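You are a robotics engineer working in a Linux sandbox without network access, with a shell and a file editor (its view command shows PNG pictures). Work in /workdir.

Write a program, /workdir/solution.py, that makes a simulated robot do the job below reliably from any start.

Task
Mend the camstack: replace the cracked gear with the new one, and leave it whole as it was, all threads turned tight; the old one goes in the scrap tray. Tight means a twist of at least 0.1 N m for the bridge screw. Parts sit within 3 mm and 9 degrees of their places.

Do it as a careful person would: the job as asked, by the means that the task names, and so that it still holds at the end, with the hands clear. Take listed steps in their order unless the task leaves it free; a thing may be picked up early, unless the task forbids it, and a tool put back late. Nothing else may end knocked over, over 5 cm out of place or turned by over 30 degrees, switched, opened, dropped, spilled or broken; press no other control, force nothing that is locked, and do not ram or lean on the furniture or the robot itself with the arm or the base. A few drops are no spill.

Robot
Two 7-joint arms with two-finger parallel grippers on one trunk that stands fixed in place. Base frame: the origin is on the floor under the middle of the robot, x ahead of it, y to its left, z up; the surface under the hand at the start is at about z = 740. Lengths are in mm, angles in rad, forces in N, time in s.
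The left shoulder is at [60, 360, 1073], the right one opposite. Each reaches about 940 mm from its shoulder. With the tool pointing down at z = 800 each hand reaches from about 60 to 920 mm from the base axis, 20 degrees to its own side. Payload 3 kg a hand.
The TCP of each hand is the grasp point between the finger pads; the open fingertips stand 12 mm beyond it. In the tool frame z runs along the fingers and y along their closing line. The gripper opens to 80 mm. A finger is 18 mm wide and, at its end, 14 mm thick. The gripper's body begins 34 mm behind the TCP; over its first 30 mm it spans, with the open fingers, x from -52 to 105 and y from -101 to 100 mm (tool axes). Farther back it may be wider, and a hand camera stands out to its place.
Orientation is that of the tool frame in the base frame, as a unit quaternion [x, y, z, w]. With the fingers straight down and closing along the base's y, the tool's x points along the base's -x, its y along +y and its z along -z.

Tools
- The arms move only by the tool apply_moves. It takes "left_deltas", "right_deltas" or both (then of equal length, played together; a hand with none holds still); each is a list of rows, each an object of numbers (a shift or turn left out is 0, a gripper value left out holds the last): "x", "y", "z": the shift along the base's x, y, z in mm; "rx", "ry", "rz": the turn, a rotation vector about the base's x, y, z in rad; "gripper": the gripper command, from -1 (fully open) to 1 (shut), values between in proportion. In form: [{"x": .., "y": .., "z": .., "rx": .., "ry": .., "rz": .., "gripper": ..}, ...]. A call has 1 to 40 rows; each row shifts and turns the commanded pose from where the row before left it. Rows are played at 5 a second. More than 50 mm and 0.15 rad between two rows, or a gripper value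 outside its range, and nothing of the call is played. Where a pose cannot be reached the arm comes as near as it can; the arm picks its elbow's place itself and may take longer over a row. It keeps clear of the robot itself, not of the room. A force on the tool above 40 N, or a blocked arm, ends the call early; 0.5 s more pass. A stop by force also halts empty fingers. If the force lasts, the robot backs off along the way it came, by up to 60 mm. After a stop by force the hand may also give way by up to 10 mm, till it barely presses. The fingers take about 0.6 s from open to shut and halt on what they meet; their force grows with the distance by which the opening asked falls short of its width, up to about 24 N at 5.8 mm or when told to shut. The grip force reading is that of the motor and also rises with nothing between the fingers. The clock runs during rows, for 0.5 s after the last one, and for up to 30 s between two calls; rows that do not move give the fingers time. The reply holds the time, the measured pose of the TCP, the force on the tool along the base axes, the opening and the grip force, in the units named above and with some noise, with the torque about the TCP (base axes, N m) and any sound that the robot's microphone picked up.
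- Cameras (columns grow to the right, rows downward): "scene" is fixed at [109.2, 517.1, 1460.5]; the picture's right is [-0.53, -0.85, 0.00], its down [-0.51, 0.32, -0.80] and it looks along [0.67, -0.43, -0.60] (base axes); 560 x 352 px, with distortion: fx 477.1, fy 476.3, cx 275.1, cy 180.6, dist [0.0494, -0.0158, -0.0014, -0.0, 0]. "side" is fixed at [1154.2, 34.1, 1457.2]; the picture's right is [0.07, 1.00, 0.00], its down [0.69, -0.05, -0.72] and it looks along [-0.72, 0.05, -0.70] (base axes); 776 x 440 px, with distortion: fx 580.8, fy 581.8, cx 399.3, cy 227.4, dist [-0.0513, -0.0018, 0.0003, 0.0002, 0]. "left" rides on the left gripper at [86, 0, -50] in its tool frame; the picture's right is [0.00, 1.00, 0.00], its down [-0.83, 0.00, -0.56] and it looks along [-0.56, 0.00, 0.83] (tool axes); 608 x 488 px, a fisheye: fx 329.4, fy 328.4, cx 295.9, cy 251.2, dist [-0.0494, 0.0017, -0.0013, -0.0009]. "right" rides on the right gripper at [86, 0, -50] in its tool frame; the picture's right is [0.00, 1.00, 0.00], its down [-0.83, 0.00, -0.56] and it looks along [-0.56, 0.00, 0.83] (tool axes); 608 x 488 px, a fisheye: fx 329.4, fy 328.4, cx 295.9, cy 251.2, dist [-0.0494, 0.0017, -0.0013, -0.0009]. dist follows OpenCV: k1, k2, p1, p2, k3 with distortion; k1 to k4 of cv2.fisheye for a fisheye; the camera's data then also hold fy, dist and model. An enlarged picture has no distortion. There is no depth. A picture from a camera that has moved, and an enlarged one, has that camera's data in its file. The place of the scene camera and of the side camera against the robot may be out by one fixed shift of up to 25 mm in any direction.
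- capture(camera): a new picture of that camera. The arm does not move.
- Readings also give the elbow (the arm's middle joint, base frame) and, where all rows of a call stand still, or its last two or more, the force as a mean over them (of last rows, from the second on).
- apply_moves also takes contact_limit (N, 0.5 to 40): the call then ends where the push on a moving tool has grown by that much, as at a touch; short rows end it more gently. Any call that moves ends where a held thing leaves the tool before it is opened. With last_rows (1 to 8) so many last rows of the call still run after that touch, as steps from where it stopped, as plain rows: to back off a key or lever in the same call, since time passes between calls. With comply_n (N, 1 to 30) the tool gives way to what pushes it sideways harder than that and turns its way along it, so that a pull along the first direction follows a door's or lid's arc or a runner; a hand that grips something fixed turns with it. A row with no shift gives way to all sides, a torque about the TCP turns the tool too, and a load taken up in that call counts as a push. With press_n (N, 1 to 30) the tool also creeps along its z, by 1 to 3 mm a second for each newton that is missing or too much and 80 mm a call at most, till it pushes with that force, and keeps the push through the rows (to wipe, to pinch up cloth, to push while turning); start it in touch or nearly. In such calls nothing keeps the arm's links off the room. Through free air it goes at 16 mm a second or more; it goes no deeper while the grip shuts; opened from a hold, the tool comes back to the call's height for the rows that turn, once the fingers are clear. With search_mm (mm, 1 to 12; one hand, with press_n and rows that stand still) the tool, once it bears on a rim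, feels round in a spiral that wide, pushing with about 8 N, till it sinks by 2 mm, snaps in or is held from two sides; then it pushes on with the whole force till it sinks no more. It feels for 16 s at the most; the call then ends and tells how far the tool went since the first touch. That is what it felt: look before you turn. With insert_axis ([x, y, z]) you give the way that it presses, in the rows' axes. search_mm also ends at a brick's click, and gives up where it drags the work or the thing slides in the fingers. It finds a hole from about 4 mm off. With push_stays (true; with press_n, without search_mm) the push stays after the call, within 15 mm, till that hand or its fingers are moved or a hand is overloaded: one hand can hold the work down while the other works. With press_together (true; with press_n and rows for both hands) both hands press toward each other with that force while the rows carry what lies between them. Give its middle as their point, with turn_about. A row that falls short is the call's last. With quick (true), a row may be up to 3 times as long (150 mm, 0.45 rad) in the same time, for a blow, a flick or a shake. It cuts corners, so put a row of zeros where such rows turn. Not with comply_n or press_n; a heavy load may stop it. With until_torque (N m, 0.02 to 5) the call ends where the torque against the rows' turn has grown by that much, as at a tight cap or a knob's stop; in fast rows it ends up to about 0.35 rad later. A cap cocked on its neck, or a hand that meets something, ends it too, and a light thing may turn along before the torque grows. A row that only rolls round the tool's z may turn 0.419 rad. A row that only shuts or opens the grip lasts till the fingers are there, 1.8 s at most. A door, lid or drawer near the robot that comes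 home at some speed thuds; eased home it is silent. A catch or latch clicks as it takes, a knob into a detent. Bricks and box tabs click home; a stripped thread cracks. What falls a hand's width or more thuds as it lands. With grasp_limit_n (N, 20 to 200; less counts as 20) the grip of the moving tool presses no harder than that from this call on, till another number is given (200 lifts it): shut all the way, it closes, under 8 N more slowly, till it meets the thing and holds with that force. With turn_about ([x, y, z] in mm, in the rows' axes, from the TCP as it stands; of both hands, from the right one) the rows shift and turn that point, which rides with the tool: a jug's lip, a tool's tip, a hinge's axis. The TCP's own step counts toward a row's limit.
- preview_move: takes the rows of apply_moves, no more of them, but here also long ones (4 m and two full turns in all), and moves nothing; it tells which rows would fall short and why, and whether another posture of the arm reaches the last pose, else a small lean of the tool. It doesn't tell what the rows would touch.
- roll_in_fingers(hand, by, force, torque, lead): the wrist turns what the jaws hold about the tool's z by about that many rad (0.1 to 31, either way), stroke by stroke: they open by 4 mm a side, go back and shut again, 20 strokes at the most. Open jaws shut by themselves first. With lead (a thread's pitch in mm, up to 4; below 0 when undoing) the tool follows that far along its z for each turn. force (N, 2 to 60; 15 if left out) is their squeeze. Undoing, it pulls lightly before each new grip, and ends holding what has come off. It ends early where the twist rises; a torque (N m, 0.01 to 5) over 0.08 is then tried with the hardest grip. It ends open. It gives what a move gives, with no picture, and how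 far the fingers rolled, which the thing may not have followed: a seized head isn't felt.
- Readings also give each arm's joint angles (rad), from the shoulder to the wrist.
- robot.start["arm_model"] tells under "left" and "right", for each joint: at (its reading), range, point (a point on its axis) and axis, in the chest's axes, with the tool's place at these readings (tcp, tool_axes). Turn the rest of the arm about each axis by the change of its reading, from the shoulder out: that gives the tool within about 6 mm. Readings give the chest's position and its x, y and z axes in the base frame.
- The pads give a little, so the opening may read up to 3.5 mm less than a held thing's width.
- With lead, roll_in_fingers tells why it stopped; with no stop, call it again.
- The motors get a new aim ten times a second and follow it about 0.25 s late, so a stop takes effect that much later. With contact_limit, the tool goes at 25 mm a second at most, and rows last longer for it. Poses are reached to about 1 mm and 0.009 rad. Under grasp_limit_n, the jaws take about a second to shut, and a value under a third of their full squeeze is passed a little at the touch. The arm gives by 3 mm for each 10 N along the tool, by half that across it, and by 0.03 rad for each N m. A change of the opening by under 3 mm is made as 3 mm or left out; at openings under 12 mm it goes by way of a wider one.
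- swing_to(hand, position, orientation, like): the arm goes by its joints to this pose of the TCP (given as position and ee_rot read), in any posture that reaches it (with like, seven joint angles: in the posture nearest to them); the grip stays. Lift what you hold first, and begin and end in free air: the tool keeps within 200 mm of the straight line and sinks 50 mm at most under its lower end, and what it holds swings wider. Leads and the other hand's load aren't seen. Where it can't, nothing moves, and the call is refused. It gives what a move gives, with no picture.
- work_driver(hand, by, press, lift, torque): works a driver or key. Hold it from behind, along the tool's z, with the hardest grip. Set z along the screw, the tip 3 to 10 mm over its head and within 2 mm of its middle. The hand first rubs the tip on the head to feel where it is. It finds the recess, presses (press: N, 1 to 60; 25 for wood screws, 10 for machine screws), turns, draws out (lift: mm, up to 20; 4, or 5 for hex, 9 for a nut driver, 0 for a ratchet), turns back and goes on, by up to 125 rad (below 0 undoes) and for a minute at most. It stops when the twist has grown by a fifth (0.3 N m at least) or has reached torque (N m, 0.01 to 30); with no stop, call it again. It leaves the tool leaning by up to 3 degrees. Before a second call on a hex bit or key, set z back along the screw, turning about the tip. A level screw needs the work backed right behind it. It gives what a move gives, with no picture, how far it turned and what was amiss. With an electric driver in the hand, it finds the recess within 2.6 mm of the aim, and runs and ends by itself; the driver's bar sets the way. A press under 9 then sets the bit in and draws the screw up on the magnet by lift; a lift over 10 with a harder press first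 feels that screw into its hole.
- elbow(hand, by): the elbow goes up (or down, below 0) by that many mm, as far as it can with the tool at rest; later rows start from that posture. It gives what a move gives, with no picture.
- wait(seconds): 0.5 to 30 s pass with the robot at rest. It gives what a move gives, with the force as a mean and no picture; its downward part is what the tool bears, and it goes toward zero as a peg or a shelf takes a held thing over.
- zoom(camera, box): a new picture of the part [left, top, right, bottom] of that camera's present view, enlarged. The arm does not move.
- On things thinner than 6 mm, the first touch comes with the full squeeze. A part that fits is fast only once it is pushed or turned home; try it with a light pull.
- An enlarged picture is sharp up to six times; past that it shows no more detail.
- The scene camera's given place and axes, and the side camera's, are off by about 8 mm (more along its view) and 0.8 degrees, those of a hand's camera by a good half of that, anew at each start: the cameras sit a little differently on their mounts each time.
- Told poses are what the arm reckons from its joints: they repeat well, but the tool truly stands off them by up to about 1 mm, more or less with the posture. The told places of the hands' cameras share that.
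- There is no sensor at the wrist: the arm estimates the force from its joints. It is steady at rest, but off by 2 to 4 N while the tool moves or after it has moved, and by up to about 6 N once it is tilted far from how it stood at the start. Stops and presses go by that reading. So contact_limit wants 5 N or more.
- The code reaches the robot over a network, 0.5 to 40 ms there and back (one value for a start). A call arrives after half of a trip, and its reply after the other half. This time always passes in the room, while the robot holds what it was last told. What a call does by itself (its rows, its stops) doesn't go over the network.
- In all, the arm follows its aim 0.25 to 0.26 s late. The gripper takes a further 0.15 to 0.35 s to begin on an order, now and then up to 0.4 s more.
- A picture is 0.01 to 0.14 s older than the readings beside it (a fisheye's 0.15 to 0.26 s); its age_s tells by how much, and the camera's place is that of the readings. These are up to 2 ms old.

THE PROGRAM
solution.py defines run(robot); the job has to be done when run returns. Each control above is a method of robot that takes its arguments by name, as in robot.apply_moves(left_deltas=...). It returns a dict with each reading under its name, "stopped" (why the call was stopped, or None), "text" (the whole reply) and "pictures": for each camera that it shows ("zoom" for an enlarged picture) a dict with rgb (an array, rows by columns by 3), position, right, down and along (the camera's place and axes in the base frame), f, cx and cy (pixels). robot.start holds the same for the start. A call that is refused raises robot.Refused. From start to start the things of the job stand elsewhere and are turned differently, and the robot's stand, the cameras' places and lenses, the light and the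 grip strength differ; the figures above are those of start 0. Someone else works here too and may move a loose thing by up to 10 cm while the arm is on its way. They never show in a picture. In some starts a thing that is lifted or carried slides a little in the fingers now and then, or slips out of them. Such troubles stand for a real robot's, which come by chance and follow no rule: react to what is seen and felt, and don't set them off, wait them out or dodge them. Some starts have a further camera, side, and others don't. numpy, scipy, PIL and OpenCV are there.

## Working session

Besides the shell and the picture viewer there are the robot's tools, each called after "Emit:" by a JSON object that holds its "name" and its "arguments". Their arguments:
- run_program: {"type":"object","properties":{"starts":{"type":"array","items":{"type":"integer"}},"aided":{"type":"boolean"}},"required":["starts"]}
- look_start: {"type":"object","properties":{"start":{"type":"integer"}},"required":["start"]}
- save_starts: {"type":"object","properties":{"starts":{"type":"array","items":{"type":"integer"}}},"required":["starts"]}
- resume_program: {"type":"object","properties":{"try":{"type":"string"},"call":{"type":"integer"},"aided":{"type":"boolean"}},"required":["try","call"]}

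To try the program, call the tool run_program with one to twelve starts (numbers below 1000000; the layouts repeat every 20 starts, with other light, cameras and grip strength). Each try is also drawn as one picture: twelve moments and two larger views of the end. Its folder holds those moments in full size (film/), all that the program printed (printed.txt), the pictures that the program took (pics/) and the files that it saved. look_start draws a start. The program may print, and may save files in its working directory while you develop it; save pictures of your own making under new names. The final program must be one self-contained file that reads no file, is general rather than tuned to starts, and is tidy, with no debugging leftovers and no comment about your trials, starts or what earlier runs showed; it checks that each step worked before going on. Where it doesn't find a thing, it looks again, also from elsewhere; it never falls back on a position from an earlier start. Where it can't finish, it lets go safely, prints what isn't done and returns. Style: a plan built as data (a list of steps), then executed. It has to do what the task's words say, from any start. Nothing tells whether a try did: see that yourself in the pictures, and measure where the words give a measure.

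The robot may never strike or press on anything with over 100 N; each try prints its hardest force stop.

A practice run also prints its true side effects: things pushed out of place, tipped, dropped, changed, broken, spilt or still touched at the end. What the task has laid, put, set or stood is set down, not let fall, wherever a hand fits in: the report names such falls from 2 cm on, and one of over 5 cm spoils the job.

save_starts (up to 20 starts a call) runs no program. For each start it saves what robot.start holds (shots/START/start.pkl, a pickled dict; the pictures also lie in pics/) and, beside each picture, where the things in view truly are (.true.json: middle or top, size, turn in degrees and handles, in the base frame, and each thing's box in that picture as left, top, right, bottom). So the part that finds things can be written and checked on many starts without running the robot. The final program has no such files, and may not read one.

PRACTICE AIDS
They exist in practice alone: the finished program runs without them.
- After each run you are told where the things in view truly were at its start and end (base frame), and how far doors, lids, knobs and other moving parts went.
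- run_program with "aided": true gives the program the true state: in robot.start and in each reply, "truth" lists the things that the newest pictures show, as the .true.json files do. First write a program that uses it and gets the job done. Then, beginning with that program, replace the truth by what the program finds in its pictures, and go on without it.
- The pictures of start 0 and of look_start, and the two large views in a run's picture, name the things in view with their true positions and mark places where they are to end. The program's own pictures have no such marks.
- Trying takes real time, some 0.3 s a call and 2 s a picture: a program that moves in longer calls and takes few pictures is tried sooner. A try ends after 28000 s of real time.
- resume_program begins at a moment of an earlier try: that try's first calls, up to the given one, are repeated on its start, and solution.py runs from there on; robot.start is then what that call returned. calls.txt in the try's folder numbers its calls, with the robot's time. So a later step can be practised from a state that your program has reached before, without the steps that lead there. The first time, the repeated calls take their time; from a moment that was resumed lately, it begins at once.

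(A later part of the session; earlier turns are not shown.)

```bash
cd /workdir; cat src/e*
```

```text
# ---------------------------------------------------------------- finding and moving things

WORK_AREA = (np.arange(420, 1010, 5), np.arange(-500, 540, 5))
LOOKOUTS = [("left", (590, 230, 1090), 0), ("right", (620, -230, 1090), 0), ("left", (680, 20, 1070), -90),
            ("right", (680, -120, 1070), 90), ("left", (520, 200, 1050), -160)]
HOVER = 90.0       # the hand looks at a thing from this far before it takes it
CARRY = 115.0      # on the way, everything stays this high over the table
SEEN = 0.6         # this much of an outline has to show,
IN_HAND = 0.45     # or this much where fingers or the shaft hide some of it;
CERTAIN = 0.72     # with this much no other guess is tried
SLIDES = [pose((0, 0, out), (0, tilt, 0)) for out in (0, 3, 6) for tilt in (0, 0.08, -0.08, 0.2, -0.2)]


class Worker:
    """Finds things on the table, takes them and puts them down."""

    def __init__(self, robot):
        readings = dict(robot.start)
        self.left, self.right = self.hands = [Hand(robot, name, readings) for name in ("left", "right")]
        self.table = 740.0
        self.places = {}      # where the things lie that no hand holds
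        self.strayed = set()  # those that may no longer be there

    # ----- room

    def clearance(self, points, ignoring=()):
        """The distance from the points to the nearest thing."""
        gaps = [99.0]
        for shape, place in self.places.items():
            if shape not in ignoring:
                local = carry(inverse(place), points)
                gaps += [norm(local - np.clip(local, low, high)).min() for low, high in shape.solids]
        return min(gaps)

    def merit(self, hand, tool, opening, ignoring):
        """How good a pose is for taking or leaving a thing; None if the hand cannot go there."""
        if not hand.reaches(tool):
            return None
        hull = np.vstack([HAND_BODY, fingers(opening)])
        swept = np.vstack([carry(tool, hull - UP * back) for back in (0, 20, 40, 65, HOVER)])
        room = min(self.clearance(swept, ignoring), carry(tool, HAND_BODY)[:, 2].min() - self.table)
        if room < 2.5:
            return None
        return min(room, 12) - 25 * norm(yaw_and_lean(tool)[1]) - abs(hand.wrist_angle(tool))

    def best_target(self, hand, held, opening, targets, ignoring):
        """Of poses for a held thing, the one at which the hand has most room, or None."""
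        rated = [(self.merit(hand, target @ inverse(held), opening, ignoring), target) for target in targets]
        return max((pair for pair in rated if pair[0] is not None), key=lambda pair: pair[0], default=(0, None))[1]

    def best_grip(self, shape, hands, grips, targets=None):
        """The best hand and grip for a lying thing that also serve at one of the targets, or None."""
        rated = [(self.merit(hand, self.places[shape] @ grip.tool, grip.opening, [shape]), hand, grip)
                 for hand in hands for grip in grips]
        rated = [(merit - 20 * bool(hand.load), hand, grip) for merit, hand, grip in rated if merit is not None]
        for _, hand, grip in sorted(rated, key=lambda choice: -choice[0]):
            if not targets or self.best_target(hand, inverse(grip.tool), grip.width + 6, targets, [shape]) is not None:
                return hand, grip
        return None

    # ----- moving about

    def go(self, hand, goal, **how):
        arrived = hand.move(goal, **how) or not hand.readings["stopped"] and hand.move(goal, **how)
        self.check_load(hand)
        if not arrived:
            raise Failed(f"the {hand.name} hand did not get to its aim ({hand.readings['stopped'] or 'out of reach'})")

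    def check_load(self, hand):
        if hand.load and hand.width < 0.6 * hand.grip.width:
            shape, hand.load = hand.load, None
            self.places[shape] = hand.tool @ hand.held
            self.strayed.add(shape)
            raise Failed(f"the {shape.name} has left the fingers")

    def travel(self, hand, goal, opening=None, alone=True):
        """Go up, across and down to goal, after the other hand has made way."""
        if alone:
            self.park(self.right if hand is self.left else self.left)
        hull, start = hand.hull, hand.tool
        if norm((goal - start)[:2, 3]) < 10 and norm(turn_between(start, goal)) < 0.05:
            return self.go(hand, goal, opening=opening)
        height = self.table + CARRY - min((hull @ tool[2, :3]).min() for tool in hand.path(start, goal))
        first, last = [at_height(tool, max(tool[2, 3], height)) for tool in (start, goal)]
        for detour in (0, 70, 140):
            route = [first, shifted(first, (-detour, 0, 0)), shifted(last, (-detour, 0, 0)), last]
            poses = [tool for a, b in zip(route, route[1:]) for tool in hand.path(a, b)[1:-1]]
            if not poses or self.clearance(np.vstack([carry(tool, hull) for tool in poses])) > 8:
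                break
        route = [start, *route, goal]
        for before, tool in zip(route, route[1:]):
            if not np.allclose(before, tool):
                self.go(hand, tool, opening=opening)

    def park(self, hand):
        position = np.array([480, 400 * hand.side, 1060])
        if norm(hand.tool[:3, 3] - position) > 30:
            self.travel(hand, tool_pose(position, hand.easy_yaw(position)), alone=False)

    # ----- looking

    def on_table(self, shape, place):
        return flat_pose((*place[:2, 3], self.table), yaw_of(place)) @ shape.lying

    def inspect(self, hand, shape, guesses, reach, swing, axes=np.eye(3)[:2], freedom=FLAT, least=SEEN):
        """The thing's pose near one of the guesses, from an enlarged picture, or None if it is not there."""
        view = hand.zoom(np.vstack([carry(guess, shape.corners) for guess in guesses]), reach)
        found = None
        for guess in guesses:
            place = refine(view, shape, search(view, shape, guess, reach, swing, axes), freedom)
            score = support(view, shape, place)
            if score > least:
                found, least = place, score + 0.02
            if score > CERTAIN:
                break
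        return found

    def spot(self, hand, view, shape):
        """Search a whole picture for a thing that lies on the table; tells whether it was found."""
        spots = grid(*WORK_AREA, self.table)
        mat = np.nanmedian(sample(logarithm(view.rgb), view.project(spots[10:80, 40:160]), np.nan), axis=(0, 1))
        last_yaw = yaw_of(self.places[shape]) if shape in self.places else 0.0
        sweep = 0.5 if shape in (LEAFLET, CAMSTACK) else shape.period / 2
        count = int(sweep / shape.yaw_step)
        for score, guess in candidates(view, mat, shape, spots, last_yaw + np.arange(-count, count + 1) * shape.yaw_step):
            if score > 0.4:
                place = self.inspect(hand, shape, [guess], 12 + 8 * shape.grain, min(shape.yaw_step, shape.period / 2))
                if place is not None:
                    self.places[shape] = self.on_table(shape, place)
                    self.strayed.discard(shape)
                    return True
        return False

    def survey(self, shapes):
        """Look for things from one lookout after another; returns those that were not found."""
        for name, position, yaw in LOOKOUTS:
            if shapes:
                hand = getattr(self, name)
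                self.travel(hand, tool_pose(position, radians(yaw)), None if hand.load else 80)
                view = hand.capture()
                shapes = [shape for shape in shapes if not self.spot(hand, view, shape)]
        return shapes

    def find(self, *shapes):
        missing = self.survey(shapes)
        if missing:
            raise Failed(f"the {missing[0].name} is nowhere to be seen")

    def calibrate(self, name):
        """Measure how a hand's camera sits on its mount, from where the finger pads show in its picture."""
        hand = getattr(self, name)
        tool, camera = hand.tool, hand.tool @ hand.mount
        guesses = [shifted(tool, depth * camera[:3, 2]) for depth in sorted(range(-15, 16, 3), key=abs)]
        place = self.inspect(hand, PADS, guesses, 15, 0, camera[:3, :2].T, (5, 5, 5, 0, 0, 0.02))
        if place is None:
            self.go(hand, shifted(tool, (0, 40 * hand.side, 0)), opening=80)
            raise Failed("the finger pads could not be made out")
        hand.mount = inverse(place) @ camera

    def look_again(self, hand, shape):
        """Measure a thing from close by, and give up the present aim if it has been moved."""
        before = self.places[shape]
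        if self.is_loose(shape):
            place = self.inspect(hand, shape, [before], 6 + 6 * shape.grain, 0.2)
        else:
            place = self.inspect(hand, shape.mounted or shape, [before], 2, 0.05, least=IN_HAND)
        if place is None:
            self.strayed.add(shape)
            raise Failed(f"the {shape.name} is not where it was")
        self.places[shape] = at_height(place, before[2, 3])

    def look_in_hand(self, hand):
        """Measure how the load sits in the fingers, which always hold it midway between them."""
        tool = hand.tool
        freedom = (3, 3, 3, 0, 0.05, 0.05) if hand.load is DRIVER else (5, 5, 5, 0.1, 0.1, 0.2)
        guesses = [tool @ slide @ hand.held for slide in SLIDES]
        place = self.inspect(hand, hand.load, guesses, 6, 0.12, tool[:3, :2].T, freedom, IN_HAND)
        if place is not None:
            held = inverse(tool) @ place
            hand.held = shifted(held, (0, -carry(held, hand.grip.tool[:3, 3])[1], 0))

    def look_at_tip(self, hand):
        """Measure where the tip of a load that is held from behind has got to, across the tool's axis."""
        tool, before = hand.tool, hand.tip
        guesses = [tool @ pose(turn=(0, tilt, 0)) @ pose(before) for tilt in (0, 0.08, -0.08, 0.16, -0.16)]
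        place = self.inspect(hand, hand.load.tip_shape, guesses, 8, 0.35 if hand.load is DRIVER else 0,
                             tool[:3, :2].T, (2, 2, 0, 0, 0.1, 0.3))
        if place is None:
            raise Failed(f"the tip of the {hand.load.name} could not be made out")
        tip = carry(inverse(tool), place[:3, 3])
        hand.held = pose(turn=np.cross(unit(before), unit(tip))) @ hand.held
        hand.held = shifted(hand.held, tip - hand.tip)

    # ----- taking and putting

    def pick(self, hand, shape, grip):
        if hand.load:
            self.set_aside(hand)
        back = pose((0, 0, -HOVER))
        self.travel(hand, self.places[shape] @ grip.tool @ back, grip.opening + 7)
        self.look_again(hand, shape)
        tool = self.places[shape] @ grip.tool
        self.go(hand, tool @ pose((0, 0, -45)), opening=grip.opening)
        hand.move(tool, touch=8 if self.is_loose(shape) else 16)
        if norm((hand.tool - tool)[:3, 3]) < 3:
            hand.open_to(0)
        if abs(hand.width - grip.width) > 3:
            hand.open_to(grip.opening)
            self.go(hand, hand.tool @ back)
            raise Failed(f"the fingers did not get hold of the {shape.name}")
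        hand.load, hand.grip = shape, grip
        hand.held = inverse(hand.tool) @ self.places.pop(shape)

    def let_go(self, hand):
        """Open the fingers a little and draw them back."""
        self.places[hand.load] = hand.tool @ hand.held
        hand.load = None
        hand.open_to(hand.width + 7)
        self.go(hand, hand.tool @ pose((0, 0, -HOVER)), step=25)

    def put(self, hand, target):
        """Set the load down at target, or on whatever bears it a little above that."""
        shape = hand.load
        self.travel(hand, shifted(target @ inverse(hand.held), UP * 40))
        self.look_in_hand(hand)
        tool = target @ inverse(hand.held)
        if hand.move(shifted(tool, UP * 10), step=5, touch=6):
            hand.move(shifted(tool, UP * -6), step=2, touch=6)
        self.check_load(hand)
        if hand.tool[2, 3] > tool[2, 3] + 8:
            self.go(hand, shifted(tool, UP * 60))
            self.strayed.update(thing for thing, place in self.places.items() if self.is_loose(thing))
            raise Failed(f"something is in the way of the {shape.name}")
        self.let_go(hand)
        self.places[shape] = target
        self.look_again(hand, shape)

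    def is_loose(self, shape):
        return shape is not CAMSTACK and self.places[shape][2, 3] < self.table + 20

    def set_aside(self, hand, near=None):
        """Put the load on the free spot of the table that is nearest to near."""
        shape = hand.load
        if near is None:
            near = (640, -300) if shape is DRIVER else self.places[CAMSTACK][:2, 3] + (-160, 130 * hand.side)
        yaw = yaw_of(hand.tool @ hand.held) if hand.tool[2, 2] < -0.6 and shape is not DRIVER else pi / 2
        spots = grid(*WORK_AREA, self.table)[8::4, ::4].reshape(-1, 3)
        for spot in spots[np.argsort(norm(spots[:, :2] - near))]:
            target = flat_pose(spot, yaw) @ shape.lying
            footprint = carry(target, np.vstack([shape.corners, shape.edges[:, :3]]))
            if self.clearance(footprint) > 36 and \
                    self.best_target(hand, hand.held, hand.grip.opening, [target], ()) is not None:
                return self.put(hand, target)
        raise Failed(f"there is no room for the {shape.name}")

    def empty_hands(self):
        for hand in self.hands:
            if hand.load:
                self.set_aside(hand)

    def clear_hands(self):
        for hand in self.hands:
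            self.park(hand)

    def holder(self, shape):
        return next((hand for hand in self.hands if hand.load is shape), None)

    def bring_within_reach(self, shape, hands, grips, targets=None):
        """A hand and grip for the thing; if none serves, it is first moved to where both hands reach."""
        self.find(*self.strayed)
        if not self.best_grip(shape, hands, grips, targets):
            choice = self.best_grip(shape, self.hands, ANY_GRIPS[shape])
            if not choice:
                raise Failed(f"no hand can get at the {shape.name}")
            self.pick(choice[0], shape, choice[1])
            self.set_aside(choice[0], None if shape is DRIVER else (540, 20))
        choice = self.best_grip(shape, hands, grips, targets)
        if not choice:
            raise Failed(f"the {shape.name} cannot be taken as it has to be")
        return choice

    def fetch(self, shape, hand, grips):
        """See to it that the hand holds the thing with one of these grips."""
        holder = self.holder(shape)
        if holder is hand and hand.grip in grips:
            return
        if holder:
            self.set_aside(holder)
        self.pick(hand, shape, self.bring_within_reach(shape, [hand], grips)[1])

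    def deliver(self, shape, targets):
        """Put the thing down at the first of these groups of poses that a hand can serve."""
        everywhere = [target for group in targets for target in group]
        hand = self.holder(shape)
        if hand and self.best_target(hand, hand.held, hand.width + 7, everywhere, ()) is None:
            self.set_aside(hand)
        if not self.holder(shape):
            hand, grip = self.bring_within_reach(shape, self.hands, ANY_GRIPS[shape], everywhere)
            self.pick(hand, shape, grip)
        for group in targets:
            target = self.best_target(hand, hand.held, hand.width + 7, group, ())
            if target is not None:
                return self.put(hand, target)
        raise Failed(f"the {shape.name} cannot be put in its place")
```

```bash
cd /workdir; cat src/f*
```

```text
# ---------------------------------------------------------------- the job

# The height of each part's underside on the camstack.
SEATS = {BRIDGE: BRIDGE_SEAT, OLD_GEAR: GEAR_SEAT, NEW_GEAR: GEAR_SEAT,
         **{cam: GEAR_SEAT + GEAR_HEIGHT + CAM_HEIGHT * level for level, cam in enumerate(reversed(CAMS))}}
TAKE_OFF_GRIPS = {**{shape: FITTING_GRIPS[shape][0] for shape in (BRIDGE, *CAMS)},
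                  CAMS[-1]: grip_from_behind(17, CAM_WIDTH), OLD_GEAR: grip_from_behind(12.5, GEAR_WIDTH)}
# Each screw's hole in the bridge and in the block, and how deep its tip goes in before it is turned.
HOLES = {screw: {BRIDGE: np.array([0, side * SCREW_Y, BRIDGE_HEIGHT]), BLOCK: np.array([side * BLOCK_HOLE, 0, BLOCK_HEIGHT])}
         for screw, side in zip(SCREWS, (1, -1))}
HOLE_DEPTHS = {BRIDGE: BRIDGE_HEIGHT, BLOCK: 8.5}
FINGERTIPS = (0, 0, FINGERTIP)
HANDOVER = tool_pose((560, -20, 950), radians(200), pi / 2 * heading(radians(20)))
HANDOVER_GAP = pose((0, 0, -80))


class Job(Worker):
    """The steps of the job. After a failure each can be run again."""

    def __init__(self, robot):
        super().__init__(robot)
        self.driver_home = None

    def seat(self, shape):
        return shifted(self.places[CAMSTACK], UP * SEATS[shape])

    def hole(self, screw):
        return carry(self.seat(BRIDGE), HOLES[screw][BRIDGE])

    def feel(self, point, probe):
        """Lower a point of the left tool onto the work near point; returns how much higher it touches."""
        hand = self.left
        self.travel(hand, hand.aimed(point + UP * 14, probe), None if hand.load else 0)
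        missed = hand.move(shifted(hand.tool, UP * -22), step=1.5, touch=6)
        height = carry(hand.tool, probe)[2] - point[2]
        self.go(hand, shifted(hand.tool, UP * 8))
        if missed:
            raise Failed("nothing was felt where the work should be")
        return height

    def set_tip_over(self, work, place, spot):
        """Bring the tip of the left hand's load over a spot of the work, which lies at place.

        The tip's depth is felt beside the spot. Then it is measured against the work in one view.
        """
        hand, beside = self.left, carry(place, spot * (0.5, 0.5, 1))
        self.travel(hand, hand.aimed(beside + UP * 20, hand.tip))
        self.look_at_tip(hand)
        hand.held = shifted(hand.held, UP * self.feel(beside, hand.tip))
        self.look_at_tip(hand)
        place = self.inspect(hand, work, [place], 4, 0.05, least=IN_HAND)
        if place is None:
            raise Failed(f"the {work.name} could not be made out")
        self.go(hand, hand.aimed(carry(place, spot) + UP * 10, hand.tip))
        return place

    def lower_to(self, z, slack, step):
        """Lower the left hand's load, feeling round for the opening if it bears too early; tells whether it went in."""
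        hand = self.left
        hand.move(at_height(hand.tool, z), step=step, touch=6)
        if hand.tool[2, 3] > z + slack:
            hand.play([{}] * 10, press_n=8, search_mm=3)
            hand.move(at_height(hand.tool, z), step=step, touch=6)
        self.check_load(hand)
        return hand.tool[2, 3] <= z + slack

    # ----- getting to know the workplace

    def measure_camstack(self):
        """Feel the camstack's height, then fit its pose and the left camera's to pictures from above."""
        hand, views = self.left, []
        guess = self.places[CAMSTACK]
        self.table = guess[2, 3] + self.feel(carry(guess, (0, SCREW_Y / 2, BRIDGE_TOP)), FINGERTIPS)
        guess = at_height(guess, self.table)
        for height in (25, 70, 140):
            point = carry(guess, (0, 0, BRIDGE_TOP + height))
            self.go(hand, hand.aimed(point, turn=wrap(yaw_of(guess) - pi / 2 - hand.easy_yaw(point))), opening=80)
            views.append(hand.capture())
        place, mount = calibration(views, search(views[1], CAMSTACK, guess, 12, 0.06))
        if min(support(replace(view, mount=mount), CAMSTACK, place) for view in views) < IN_HAND:
            self.find(CAMSTACK)
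            raise Failed("the pictures of the camstack do not agree")
        self.places[CAMSTACK], hand.mount = place, mount

    def find_the_rest(self):
        missing = self.survey([LEAFLET, BLOCK, NEW_GEAR, TRAY, DRIVER])
        self.find(*[shape for shape in missing if shape is not LEAFLET])

    def lay_out_new_gear(self):
        if self.holder(NEW_GEAR):
            self.set_aside(self.holder(NEW_GEAR), (540, 20))
        self.bring_within_reach(NEW_GEAR, [self.left], FITTING_GRIPS[NEW_GEAR])

    # ----- the screwdriver

    def pick(self, hand, shape, grip):
        super().pick(hand, shape, grip)
        if shape is DRIVER and self.driver_home is None:
            self.driver_home = self.on_table(DRIVER, hand.tool @ hand.held)

    def hanging_driver(self):
        """The pose in which the screwdriver goes from hand to hand: tip down in the right one."""
        place = HANDOVER @ self.right.held
        return pose(place[:3, 3], np.cross(place[:3, 0], -UP)) @ pose(-place[:3, 3]) @ place

    def has_driver(self):
        return self.left.load is DRIVER and self.left.grip is WORKING_GRIP

    def take_driver(self):
        """The right hand holds the screwdriver up by its shaft, and the left takes it from behind."""
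        left, right = self.hands
        if self.has_driver():
            return
        if left.load:
            self.set_aside(left)
        self.fetch(DRIVER, right, SHAFT_GRIPS)
        self.travel(right, HANDOVER)
        self.look_in_hand(right)
        self.go(right, self.hanging_driver() @ inverse(right.held))
        place = right.tool @ right.held
        point, across = carry(place, (PALM - DRIVER_END, 0, 0)), atan2(place[1, 1], place[0, 1]) - pi / 2
        tool = left.aimed(point, turn=wrap(across - left.easy_yaw(point), pi))
        self.travel(left, shifted(tool, UP * 65), WORKING_GRIP.opening, alone=False)
        self.go(left, shifted(tool, UP * 55))
        left.move(shifted(tool, UP * -8), step=4, touch=6)
        self.check_load(right)
        if abs(left.tool[2, 3] - point[2]) < 9:
            left.open_to(0)
        if abs(left.width - WORKING_GRIP.width) > 3:
            left.open_to(WORKING_GRIP.opening)
            self.go(left, shifted(tool, UP * 65))
            raise Failed("the left hand did not get hold of the screwdriver")
        left.load, left.held = DRIVER, inverse(left.tool) @ at_height(place, left.tool[2, 3] + PALM - DRIVER_END)
        left.grip, right.load = WORKING_GRIP, None
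        right.open_to(30)
        self.go(right, right.tool @ HANDOVER_GAP)

    def give_driver_back(self):
        """The right hand takes the screwdriver by its shaft again and keeps it."""
        left, right = self.hands
        if not self.has_driver():
            return
        right.held = inverse(right.grip.tool)
        place = self.hanging_driver()
        self.travel(left, place @ inverse(left.held))
        self.look_at_tip(left)
        self.go(left, place @ inverse(left.held))
        tool = place @ right.grip.tool
        self.travel(right, tool @ HANDOVER_GAP, 30, alone=False)
        if right.move(tool, touch=8):
            right.open_to(0)
        if abs(right.width - right.grip.width) > 2:
            right.open_to(30)
            self.go(right, tool @ HANDOVER_GAP)
            self.check_load(left)
            raise Failed("the right hand did not get hold of the screwdriver")
        right.load, left.load = DRIVER, None
        left.open_to(WORKING_GRIP.opening)
        self.go(left, shifted(left.tool, UP * 65))
        self.go(right, tool @ HANDOVER_GAP)
        self.park(left)

    def drive(self, screw, by, torque):
        """Turn a screw with the screwdriver; returns why that stopped."""
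        hand = self.left
        self.take_driver()
        self.set_tip_over(BRIDGE, self.seat(BRIDGE), HOLES[screw][BRIDGE])
        if norm(hand.tip[:2]) > 10:
            self.give_driver_back()
            raise Failed("the screwdriver sits askew in the fingers")
        stopped = hand.call("work_driver", hand="left", by=by, press=10, lift=4, torque=torque)["stopped"]
        self.go(hand, shifted(hand.tool, UP * 30))
        hand.unwind()
        return stopped or ""

    def loosen(self, screw):
        stopped = self.drive(screw, -3, 1.0)
        if stopped:
            raise Failed(f"the {screw.name} was not loosened ({stopped})")

    def tighten(self, screw):
        stopped = self.drive(screw, 9, 0.3)
        if "twist" not in stopped:
            raise Failed(f"the {screw.name} is not tight yet ({stopped or 'it still turns'})")

    def put_driver_home(self):
        """Lay the screwdriver where it was, or a little nearer if that is beyond the reach."""
        self.give_driver_back()
        home = self.driver_home
        nearer = self.right.bearing(home[:3, 3]) + pi
        self.deliver(DRIVER, [[home]] + [[shifted(home, (*distance * heading(nearer + turn), 0))
                                          for turn in (0, -0.6, 0.6, -1.2, 1.2)] for distance in (14, 28)])

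    # ----- the screws between the fingers

    def screw_height(self, screw):
        """How far the screw stands above its seat, as the fingertips feel it."""
        height = self.feel(self.hole(screw) + UP * HEAD_HEIGHT, FINGERTIPS)
        if height < -HEAD_HEIGHT / 2:
            raise Failed(f"the {screw.name} is not in its hole")
        return height

    def roll_screw(self, screw, height, **how):
        """Take the head with the fingertips and roll it; if it comes out, the hand keeps it."""
        hand = self.left
        tool = hand.aimed(self.hole(screw) + UP * max(height - 1, 0.9), FINGERTIPS)
        self.go(hand, shifted(tool, UP * 8), opening=SCREW_GRIP.opening)
        hand.move(tool, step=2, touch=6)
        if "come off" in (hand.call("roll_in_fingers", hand="left", **how)["stopped"] or ""):
            self.places.pop(screw, None)
            hand.load, hand.grip, hand.held = screw, SCREW_GRIP, inverse(SCREW_GRIP.tool)
        else:
            hand.open_to(SCREW_GRIP.opening)
        self.go(hand, shifted(hand.tool, UP * 25), step=6)
        hand.unwind()

    def unscrew(self, screw):
        """Turn a loosened screw out of its thread."""
        before = -PITCH
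        for _ in range(5):
            height = self.screw_height(screw)
            if height < min(before + PITCH / 2, 3):
                self.loosen(screw)
                break
            self.roll_screw(screw, height, by=-31, force=25, lead=-PITCH)
            if self.left.load is screw:
                return
            before = height
        raise Failed(f"the {screw.name} has not come out")

    def standing(self, screw, work, place):
        """The pose of a screw that stands in its hole in the work."""
        tip = carry(place, HOLES[screw][work] - UP * HOLE_DEPTHS[work])
        return flat_pose(tip, self.left.easy_yaw(tip))

    def stands_in(self, screw, work):
        return screw in self.places and work in self.places and \
            norm((self.places[screw] - self.standing(screw, work, self.places[work]))[:3, 3]) < 5

    def stand_in(self, screw, work):
        """Set the screw in the left hand into its hole in the work."""
        hand = self.left
        if work is BLOCK:
            self.travel(hand, hand.aimed(self.places[BLOCK][:3, 3] + UP * HOVER))
            self.look_again(hand, BLOCK)
        self.places[work] = self.set_tip_over(work, self.places[work], HOLES[screw][work])
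        z = hand.tool[2, 3] - 10 - HOLE_DEPTHS[work]
        if not self.lower_to(z - 4, 6, step=1.5) or hand.tool[2, 3] < z - 1.5:
            self.go(hand, at_height(hand.tool, z + 30), step=6)
            raise Failed(f"the {screw.name} does not go into the {work.name}")
        self.let_go(hand)
        self.places[screw] = self.standing(screw, work, self.places[work])

    def take_out(self, screw):
        """Unscrew a screw and stand it in the block."""
        self.give_driver_back()
        self.find(*self.strayed)
        if not self.stands_in(screw, BLOCK):
            if self.left.load is not screw:
                self.unscrew(screw)
            self.stand_in(screw, BLOCK)
        self.look_again(self.left, screw)

    def put_in(self, screw):
        """Take a screw from the block and stand it in the bridge."""
        self.find(*self.strayed)
        if not self.stands_in(screw, BRIDGE):
            if self.left.load is not screw:
                self.pick(self.left, screw, SCREW_GRIP)
                self.go(self.left, shifted(self.left.tool, UP * 25), step=6)
            self.stand_in(screw, BRIDGE)
        self.screw_height(screw)

    def run_in(self, screw):
        """Turn a screw down till less than a turn is left."""
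        for _ in range(5):
            height = self.screw_height(screw)
            if height < PITCH:
                return
            self.roll_screw(screw, height, by=min(31, 2 * pi * height / PITCH + 3), force=15, lead=PITCH, torque=0.05)
        raise Failed(f"the {screw.name} does not go in")

    # ----- the parts on the shaft

    def is_seated(self, shape):
        return shape in self.places and norm((self.places[shape] - self.seat(shape))[:3, 3]) < 2.5

    def find(self, *shapes):
        """A part that is missed near the shaft or over the tray is first looked for there."""
        super().find(*[shape for shape in shapes if not (self.spot_on_shaft(shape) or self.spot_in_tray(shape))])

    def spot_near(self, hand, shape, seen_as, guesses, reach):
        self.travel(hand, hand.aimed(guesses[0][:3, 3] + UP * (HOVER + 25)), None if hand.load else 80)
        place = self.inspect(hand, seen_as, guesses, reach, shape.period / 2, least=IN_HAND)
        if place is not None:
            self.places[shape] = place
            self.strayed.discard(shape)
        return place is not None

    def was_near(self, shape, other):
        return shape in self.places and norm((self.places[shape] - self.places[other])[:2, 3]) < 70

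    def spot_on_shaft(self, shape):
        if shape not in SEATS or not self.was_near(shape, CAMSTACK):
            return False
        guesses = [at_height(self.seat(shape), self.table + z) for z in (SEATS[shape], SHOULDER, BRIDGE_TOP)]
        return self.spot_near(self.left, shape, shape.mounted or shape, guesses, 3)

    def spot_in_tray(self, shape):
        if shape is not OLD_GEAR or not self.was_near(shape, TRAY):
            return False
        return self.spot_near(self.right, shape, shape, [shifted(self.places[TRAY], UP * TRAY_FLOOR)], 28)

    def take_off(self, shape):
        hand = self.left
        if shape not in self.places and hand.load is not shape:
            self.places[shape] = self.seat(shape)
        self.find(*self.strayed)
        if hand.load is not shape and not self.is_loose(shape):
            self.pick(hand, shape, TAKE_OFF_GRIPS[shape] if self.is_seated(shape) else ANY_GRIPS[shape][0])
            self.go(hand, shifted(hand.tool, UP * (BRIDGE_TOP + 12 - SEATS[shape])), step=6)
        if hand.load is shape:
            self.set_aside(hand)

    def put_on(self, shape):
        """Lower a part over the shaft as far as the palm allows, and let it slide onto its seat."""
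        hand = self.left
        self.find(*self.strayed)
        if self.is_seated(shape):
            return
        self.fetch(shape, hand, FITTING_GRIPS[shape])
        seats = [self.seat(shape) @ flat_pose((0, 0, 0), turn * pi / 2) for turn in range(4 if shape is NEW_GEAR else 1)]
        seat = min(seats, key=lambda place: abs(wrap(yaw_and_lean(place @ inverse(hand.held))[0] + pi / 2)))
        above = at_height(seat, self.table + BRIDGE_TOP + 9)
        self.travel(hand, above @ inverse(hand.held))
        self.look_in_hand(hand)
        self.go(hand, above @ inverse(hand.held))
        tool = seat @ inverse(hand.held)
        lowest = max(tool[2, 3] - 1, self.table + BRIDGE_TOP - PALM + 1.5)
        if not self.lower_to(lowest, 3, step=3):
            self.go(hand, above @ inverse(hand.held), step=10)
            self.set_aside(hand)
            raise Failed(f"the {shape.name} does not go onto the shaft")
        self.let_go(hand)
        self.places[shape] = seat
        self.look_again(hand, shape)
        if not self.is_seated(shape):
            raise Failed(f"the {shape.name} is not on its seat")

    def scrap_old_gear(self):
        self.find(TRAY, *self.strayed - {TRAY})
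        if not self.is_scrapped():
            floor = shifted(self.places[TRAY], UP * TRAY_FLOOR)
            self.deliver(OLD_GEAR, [[floor @ flat_pose((0, 0, 0), yaw) for yaw in np.radians(ALL_ROUND)]])
            self.find(TRAY)
        if not self.is_scrapped():
            raise Failed("the cracked gear does not lie in the tray")

    def is_scrapped(self):
        return OLD_GEAR in self.places and abs(carry(inverse(self.places[TRAY]), self.places[OLD_GEAR][:3, 3])).max() < 30

    # ----- the end

    def check_screws(self):
        for screw in SCREWS:
            if self.screw_height(screw) > 0.7:
                raise Failed(f"the {screw.name} stands above its seat")


PLAN = [
    ("calibrate the left camera", Job.calibrate, "left"),
    ("calibrate the right camera", Job.calibrate, "right"),
    ("find the camstack", Job.find, CAMSTACK),
    ("measure the camstack", Job.measure_camstack),
    ("find the other things", Job.find_the_rest),
    ("lay out the new gear", Job.lay_out_new_gear),
    *[(f"loosen the {screw.name}", Job.loosen, screw) for screw in SCREWS],
    *[(f"take out the {screw.name}", Job.take_out, screw) for screw in SCREWS],
    *[(f"take off the {part.name}", Job.take_off, part) for part in (BRIDGE, *CAMS, OLD_GEAR)],
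    *[(f"put on the {part.name}", Job.put_on, part) for part in (NEW_GEAR, *reversed(CAMS), BRIDGE)],
    *[(f"put in the {screw.name}", Job.put_in, screw) for screw in SCREWS],
    *[(f"run in the {screw.name}", Job.run_in, screw) for screw in SCREWS],
    *[(f"tighten the {screw.name}", Job.tighten, screw) for screw in SCREWS],
    ("put the screwdriver back", Job.put_driver_home),
    ("put the cracked gear in the scrap tray", Job.scrap_old_gear),
    ("check that the screws are down", Job.check_screws),
    ("move the hands clear", Job.clear_hands),
]
WINDING_UP = [("pass the screwdriver back", Job.give_driver_back), ("lay down what the hands hold", Job.empty_hands),
              ("move the hands clear", Job.clear_hands)]
TRIES = 6


def attempt(robot, job, text, action, *arguments):
    """Run one step, again after each failure; tells whether it was done."""
    for _ in range(TRIES):
        try:
            action(job, *arguments)
            return True
        except (Failed, robot.Refused) as trouble:
            print(f"{text}: {trouble}")
    return False


def run(robot):
    job = Job(robot)
    for number, step in enumerate(PLAN):
        if not attempt(robot, job, *step):
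            for last_step in WINDING_UP:
                attempt(robot, job, *last_step)
            print("Not done: " + "; ".join(text for text, *_ in PLAN[number:-1]))
            return
    print("The camstack is mended.")
```

```bash
cd /workdir; cat dev/dbg.py dev/res.py dev/kin.py dev/ed.py dev/s.py dev/off.py
```

```text
# ================================================================ DEV ONLY
import builtins,pickle,os,traceback
np.set_printoptions(precision=2,suppress=True,linewidth=220)
LOG=open('log.txt','w'); DBG=dict(n=0,T={},job=None,calls=0)
def log(*a): builtins.print(*a,file=LOG,flush=True)
TN={'left screw':'bridge screw','right screw':'bridge screw','held screw':'bridge screw','bit':'cross screwdriver','camstack':'bearing bridge','screwdriver':'cross screwdriver','bridge':'bearing bridge','blue cam':'blue wave cam','green cam':'green blind hem cam','yellow cam':'yellow scallop cam','red cam':'red zigzag cam'}
def pp(F): return '(%.1f %.1f %.1f y%.1f)'%(*F[:3,3],np.degrees(yaw_of(F)))
def tp(F):
    y,l=yaw_and_lean(F); return '(%.1f %.1f %.1f y%.1f l%.1f)'%(*F[:3,3],np.degrees(y),np.degrees(norm(l)))
def tr(name):
    t=[t for t in DBG['T'] if t['name']==TN.get(name,name)]
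    return ' '.join('T%s y%.0f t%s'%(x['centre'],x['yaw'],x['tilt']) for x in t)
_call=Hand.call
def call(s,control,**k):
    r=_call(s,control,**k); DBG['calls']+=1
    if 'truth' in r and control in('zoom','capture'): DBG['T']=r['truth']
    if control in('work_driver','roll_in_fingers') or 'search_mm' in k:
        log('  #%d'%DBG['calls'],control,{a:b for a,b in k.items() if 'deltas' not in a},'t',r['time_s'],tp(s.tool),'w',s.width,'|',r['stopped'],'|',[l for l in r['text'].split('\n') if not l.startswith(('time_s','left_','right_','chest','left joints','right joints','stopped'))])
    return r
Hand.call=call
_move=Hand.move
def move(s,goal,**k):
    ok=_move(s,goal,**k); st=s.readings['stopped']
    log('      #%d'%DBG['calls'],s.name[0],'mv',tp(goal),'err',(s.tool-goal)[:3,3].round(1),'%.1f'%np.degrees(norm(turn_between(goal,s.tool))),'w',s.width,'F',s.readings[s.name+'_ft_force'],('touch' if 'changed by as much' in st else 'STOP '+st[:110]) if st else '' if ok else 'SHORT '+' | '.join(l for l in s.readings['text'].split('\n') if not l.startswith(('time_s','left_','right_','chest')))[:300])
    return ok
Hand.move=move
def wrapview(name):
    f=getattr(Hand,name)
    def g(s,*a):
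        v=f(s,*a); DBG['n']+=1; DBG['v']=v
        p={k:x for k,x in v.picture.items() if k!='rgb'}; p['jpg']=cv2.imencode('.jpg',v.rgb,[1,96])[1]
        pickle.dump(dict(picture=p,mount=s.mount,tool=s.tool,truth=DBG['T'],hand=s.name),open('v%03d.pkl'%DBG['n'],'wb')); return v
    setattr(Hand,name,g)
wrapview('zoom'); wrapview('capture')
_support=support
def support(view,shape,place):
    q=_support(view,shape,place); DBG.setdefault('fits',[]).append((q,place)); return q
_inspect=Worker.inspect
def inspect(s,hand,shape,guesses,*a,**k):
    DBG['fits']=[]; p=_inspect(s,hand,shape,guesses,*a,**k); guess=guesses[0]
    i=max(range(len(DBG['fits'])),key=lambda i:(DBG['fits'][i][1] is p,DBG['fits'][i][0])); q,pl=DBG['fits'][i]; d=inverse(hand.tool)
    log('    v%03d'%DBG['n'],hand.name[0],'inspect',shape.name,'%.2f'%q,'OK' if p is not None else 'NO',*(['g%d/%d(%.2f)'%(i,len(DBG['fits']),DBG['fits'][0][0])] if len(DBG['fits'])>1 else []),pp(pl),'moved',(pl-guess)[:3,3].round(1),np.degrees(turn_between(guess,pl)).round(1),tr(shape.name),*(['in tool',(d@pl)[:3,3].round(1)] if hand.load is shape or hand.load and hand.load.tip_shape is shape else []))
    pickle.dump(dict(shape=shape.name,guess=guess,place=pl,a=a,k=k),open('i%03d.pkl'%DBG['n'],'wb'))
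    return p
Worker.inspect=inspect
_calibration=calibration
def calibration(views,guess):
    p,m=_calibration(views,guess); e=inverse(views[0].mount)@m
    log('    calibration',pp(p),e[:3,3],np.degrees(turn_between(np.eye(4),e)),[round(_support(replace(v,mount=m),CAMSTACK,p),2) for v in views],[round(_support(replace(v,mount=m),PADS,v.tool),2) for v in views],tr('camstack')); return p,m
_feel=Job.feel
def feel(s,*a):
    h=_feel(s,*a); log('    feel %.2f'%h); return h
Job.feel=feel
_pick=Worker.pick
def pick(s,hand,shape,grip):
    log('   pick',hand.name,shape.name,tp(s.places[shape]@grip.tool)); _pick(s,hand,shape,grip); log('   picked w',hand.width)
Worker.pick=pick
SHAPES={x.name:x for x in (*CAMS,NEW_GEAR,OLD_GEAR,CAMSTACK,BRIDGE,DRIVER,TRAY,BLOCK,LEAFLET,*SCREWS)}
def state(job):
    return dict(table=job.table,places={k.name:v for k,v in job.places.items()},strayed=[k.name for k in job.strayed],extra={k:v for k,v in vars(job).items() if k not in('left','right','hands','table','places','strayed')},
        hands=[dict(load=h.load and h.load.name,grip=h.grip and vars(h.grip),held=h.held,mount=h.mount,lens={k:v for k,v in h.lens.items() if k!='rgb'},size=h.lens['rgb'].shape) for h in job.hands])
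_attempt=attempt
def attempt(robot,job,text,action,*a):
    n=[p[0] for p in PLAN].index(text) if text in [p[0] for p in PLAN] else -1
    log('== step',n,text,'t',job.left.readings['time_s'],'call',DBG['calls']); DBG['job']=job
    pickle.dump(state(job),open('state%02d.pkl'%n,'wb'))
    def act(job,*a):
        try: action(job,*a)
        except Exception as e:
            log('!! FAILED',text,':',e,'t',job.left.readings['time_s'])
            if not isinstance(e,Failed): log(traceback.format_exc())
            raise
    return _attempt(robot,job,text,act,*a)
# res.py RUN_DIR STEP [body.py] : prints dev code that restores the state before STEP and runs body(robot, job) or the rest of the plan
import sys,base64,zlib
d,n=sys.argv[1],int(sys.argv[2])
call=[l.split()[-1] for l in open(f'/workdir/runs/{d}/log.txt') if l.startswith(f'== step {n} ')][0]
print('resume',d,'call',call,file=sys.stderr)
print('import base64,zlib\nST=pickle.loads(zlib.decompress(base64.b64decode(%r)))'%base64.b64encode(zlib.compress(open(f'/workdir/runs/{d}/state{n:02d}.pkl','rb').read())))
print(f'''FIRST={n}; DBG['calls']={call}
def restore(robot):
    r=dict(robot.start)
    if 'left_position' not in r: r=robot.wait(seconds=0.5); DBG['calls']+=1
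    class R:
        def __getattr__(s,k): return getattr(robot,k)
    rb=R(); rb.start={{**r,'pictures':{{n:{{**h['lens'],'rgb':np.zeros(h['size'],np.uint8)}} for n,h in zip(('left','right'),ST['hands'])}}}}
    job=Job(rb); job.table=ST['table']; job.places.update({{SHAPES[k]:v for k,v in ST['places'].items()}}); job.strayed={{SHAPES[k] for k in ST['strayed']}}
    vars(job).update(ST['extra'])
    for hand,h in zip(job.hands,ST['hands']):
        hand.mount,hand.held=h['mount'],h['held']; hand.load=h['load'] and SHAPES[h['load']]
        if h['grip']:
            same=[g for gs in (*FITTING_GRIPS.values(),*ANY_GRIPS.values(),[WORKING_GRIP,SCREW_GRIP]) for g in gs if np.allclose(g.tool,h['grip']['tool']) and g.width==h['grip']['width']]
            hand.grip=same[0] if same else Grip(**h['grip'])
    return job
def body(robot,job):
    for step in PLAN[FIRST:]:
        if not attempt(robot,job,*step): break
def run(robot): body(robot,restore(robot))
''')
if len(sys.argv)>3: print(open(sys.argv[3]).read())
exec(open('/workdir/dev/off.py').read())
S0=pickle.load(open('/workdir/shots/0/start.pkl','rb')); AM=S0['arm_model']
for m in (AM['left'],AM['right']): m['joints']=[dict(at=a,range=r,point=p,axis=x) for a,r,p,x in zip(m['at'],m['range'],m['point'],m['axis'])]
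def fk(name,q):
    m=AM[name]; J=m['joints']; T=np.eye(4); 
    for j,a in zip(J,q):
        T=T@pose(j['point'])@pose(turn=np.array(j['axis'])*(a-j['at']))@pose(-np.array(j['point']))
    F=np.eye(4); F[:3,:3]=np.array(m['tool_axes']).T; F[:3,3]=m['tcp']
    return pose(S0['chest position'])@T@F
def rng(name): return np.array([j['range'] for j in AM[name]['joints']])
def ik(name,T,q0,w=1e-3):
    R=rng(name)
    def f(q): F=fk(name,q); return np.r_[(F-T)[:3,3]/100,turn_between(T,F),w*(q-q0)]
    r=least_squares(f,np.clip(q0,R[:,0]+1e-3,R[:,1]-1e-3),bounds=R.T); return r.x,norm(r.fun[:6])
def margin(name,q): R=rng(name); return np.minimum(q-R[:,0],R[:,1]-q)
if __name__=='__main__' and len(sys.argv)==1:
    print(AM['right']['tool_axes'])
    for n in('left','right'): print(n,rng(n).tolist(),S0[n+'_joint angles'],fk(n,S0[n+'_joint angles'])[:3,3])
    print([ (j['axis'],j['point']) for j in AM['right']['joints']])
    rs=np.random.default_rng(0); R=rng('right'); sol=[]
    for _ in range(60):
        q,e=ik('right',HANDOVER,rs.uniform(*R.T))
        if e<2e-3: sol.append(q)
    for q in sorted(sol,key=lambda q:(q[0]))[::2]: print(q,margin('right',q).min().round(2))
def sub(f,a,b,n=1):
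    s=open(f).read(); assert s.count(a)>=1,(f,a); open(f,'w').write(s.replace(a,b) if n==0 else s.replace(a,b,n))
def between(f,a,b,new):
    s=open(f).read(); i=s.index(a); j=s.index(b,i) if b else len(s); open(f,'w').write(s[:i]+new+s[j:])
# s.py run cols size start:n[p] ...
exec(open('/workdir/dev/off.py').read())
run,cols,size=sys.argv[1],int(sys.argv[2]),int(sys.argv[3])
sheet([vshow(f"/workdir/runs/{run}_start{a.split(':')[0]}",int(a.split(':')[1].rstrip('p')),size,a.endswith('p')) for a in sys.argv[4:]],cols)
# offline helpers: load the program's sources and saved pictures
import glob,pickle,sys,os
for f in sorted(glob.glob('/workdir/src/*.py')): exec(compile(open(f).read(),f,'exec'),globals())
np.set_printoptions(precision=2,suppress=True,linewidth=200)
RUNS=sorted(glob.glob('/workdir/runs/021_*'))
def load(f,err=np.eye(4)):
    p,r=pickle.load(open(f if f.endswith('.pkl') else f+'.pkl','rb')); v=View(p,err); v.readings=r; return v
def truth(d): return pickle.load(open(d+'/truth.pkl','rb'))
def ortho(v,c,half,cell):
    g=np.arange(-half,half+1e-6,cell); P=np.stack(np.broadcast_arrays(c[0]+g[None,:],c[1]-g[:,None],c[2]),-1)
    return cv2.remap(v.rgb,v.project(P).astype(np.float32),None,cv2.INTER_LINEAR)
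def sheet(ims,cols,out='/workdir/v/a.png'):
    h=max(i.shape[0] for i in ims); w=max(i.shape[1] for i in ims); W=np.zeros((h*((len(ims)+cols-1)//cols),w*cols,3),np.uint8)
    for k,im in enumerate(ims): W[k//cols*h:k//cols*h+im.shape[0],k%cols*w:k%cols*w+im.shape[1]]=im
    cv2.imwrite(out,W[:,:,::-1])
def overlay(v,shape,place,size=None,col=(255,255,0),im=None):
    im=(255*(v.rgb/255.)**0.75).astype(np.uint8) if im is None else im; _,px,_=outline(v,shape,place)
    for p in px: cv2.circle(im,(int(p[0]*16),int(p[1]*16)),16,col,-1,cv2.LINE_AA,4)
    return cv2.resize(im,(size,size*im.shape[0]//im.shape[1]),interpolation=cv2.INTER_AREA) if size else im
def mat_of(v): return np.median(sample(logarithm(v.rgb),v.project(grid(np.arange(500,800,6),np.arange(-300,300,6),740))).reshape(-1,3),0)
NAMES={'camstack':'bearing bridge','screwdriver':'cross screwdriver'}
def true_pose(T,shape):
    t=T[NAMES.get(shape.name,shape.name)]; y=radians(t['yaw']+(90 if shape.name in('camstack','leaflet') else 0))
    F=flat_pose([*t['centre'][:2],740],y)@shape.lying
    return F@pose((-96.5,0,0)) if shape.name=='leaflet' else F
def err(F,G,shape): return np.r_[(F-G)[:3,3],np.degrees(wrap(yaw_of(F)-yaw_of(G),shape.period))]
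CAM=(5,5,5,.012,.012,.012)
def calib(views,shape,guess):
    # each view on its own first, then the camera's shift from these, then everything
    P=[refine([v],shape,search(v,shape,guess,22,0.08))[0] for v in views]
    A=np.vstack([np.c_[np.eye(2),-v.camera[:2,:3]] for v in views]); b=np.concatenate([p[:2,3]-guess[:2,3] for p in P])
    x=np.linalg.lstsq(np.vstack([A,np.c_[np.zeros((3,2)),0.1*np.eye(3)]]),np.r_[b,0,0,0],rcond=None)[0]
    g=flat_pose(guess[:3,3]+[x[0],x[1],0],np.mean([yaw_of(p) for p in P])); e=pose(x[2:])
    for reach in (10,3):
        g,ch=refine([v.moved(e) for v in views],shape,g,FLAT,CAM,reach); e=e@ch
    return g,e
SHAPES={x.name:x for x in (*CAMS,NEW_GEAR,OLD_GEAR,CAMSTACK,BRIDGE,DRIVER,BIT,PADS,HELD_SCREW,*SCREWS,TRAY,BLOCK,LEAFLET)}
def vload(d,n):
    r=pickle.load(open(f'{d}/v{n:03d}.pkl','rb')); p=r['picture']; p['rgb']=cv2.imdecode(p['jpg'],1); v=View(p,r['tool'],r['mount'] if 'mount' in r else inverse(r['tool'])@told_pose(p)@r['error']); v.truth=r['truth']; v.hand=r['hand']
    f=f'{d}/i{n:03d}.pkl'; v.fit=pickle.load(open(f,'rb')) if os.path.exists(f) else None
    return v
def vshow(d,n,size=400,plain=False):
    v=vload(d,n); im=(255*(v.rgb/255.)**0.75).astype(np.uint8)
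    if v.fit and not plain: im=overlay(v,SHAPES[v.fit['shape']],v.fit['place'],im=im)
    im=cv2.resize(im,(size,size*im.shape[0]//im.shape[1]),interpolation=cv2.INTER_AREA); cv2.putText(im,f"{d.split('start')[-1]}:{n}",(3,14),0,0.5,(0,255,255),1); return im
```

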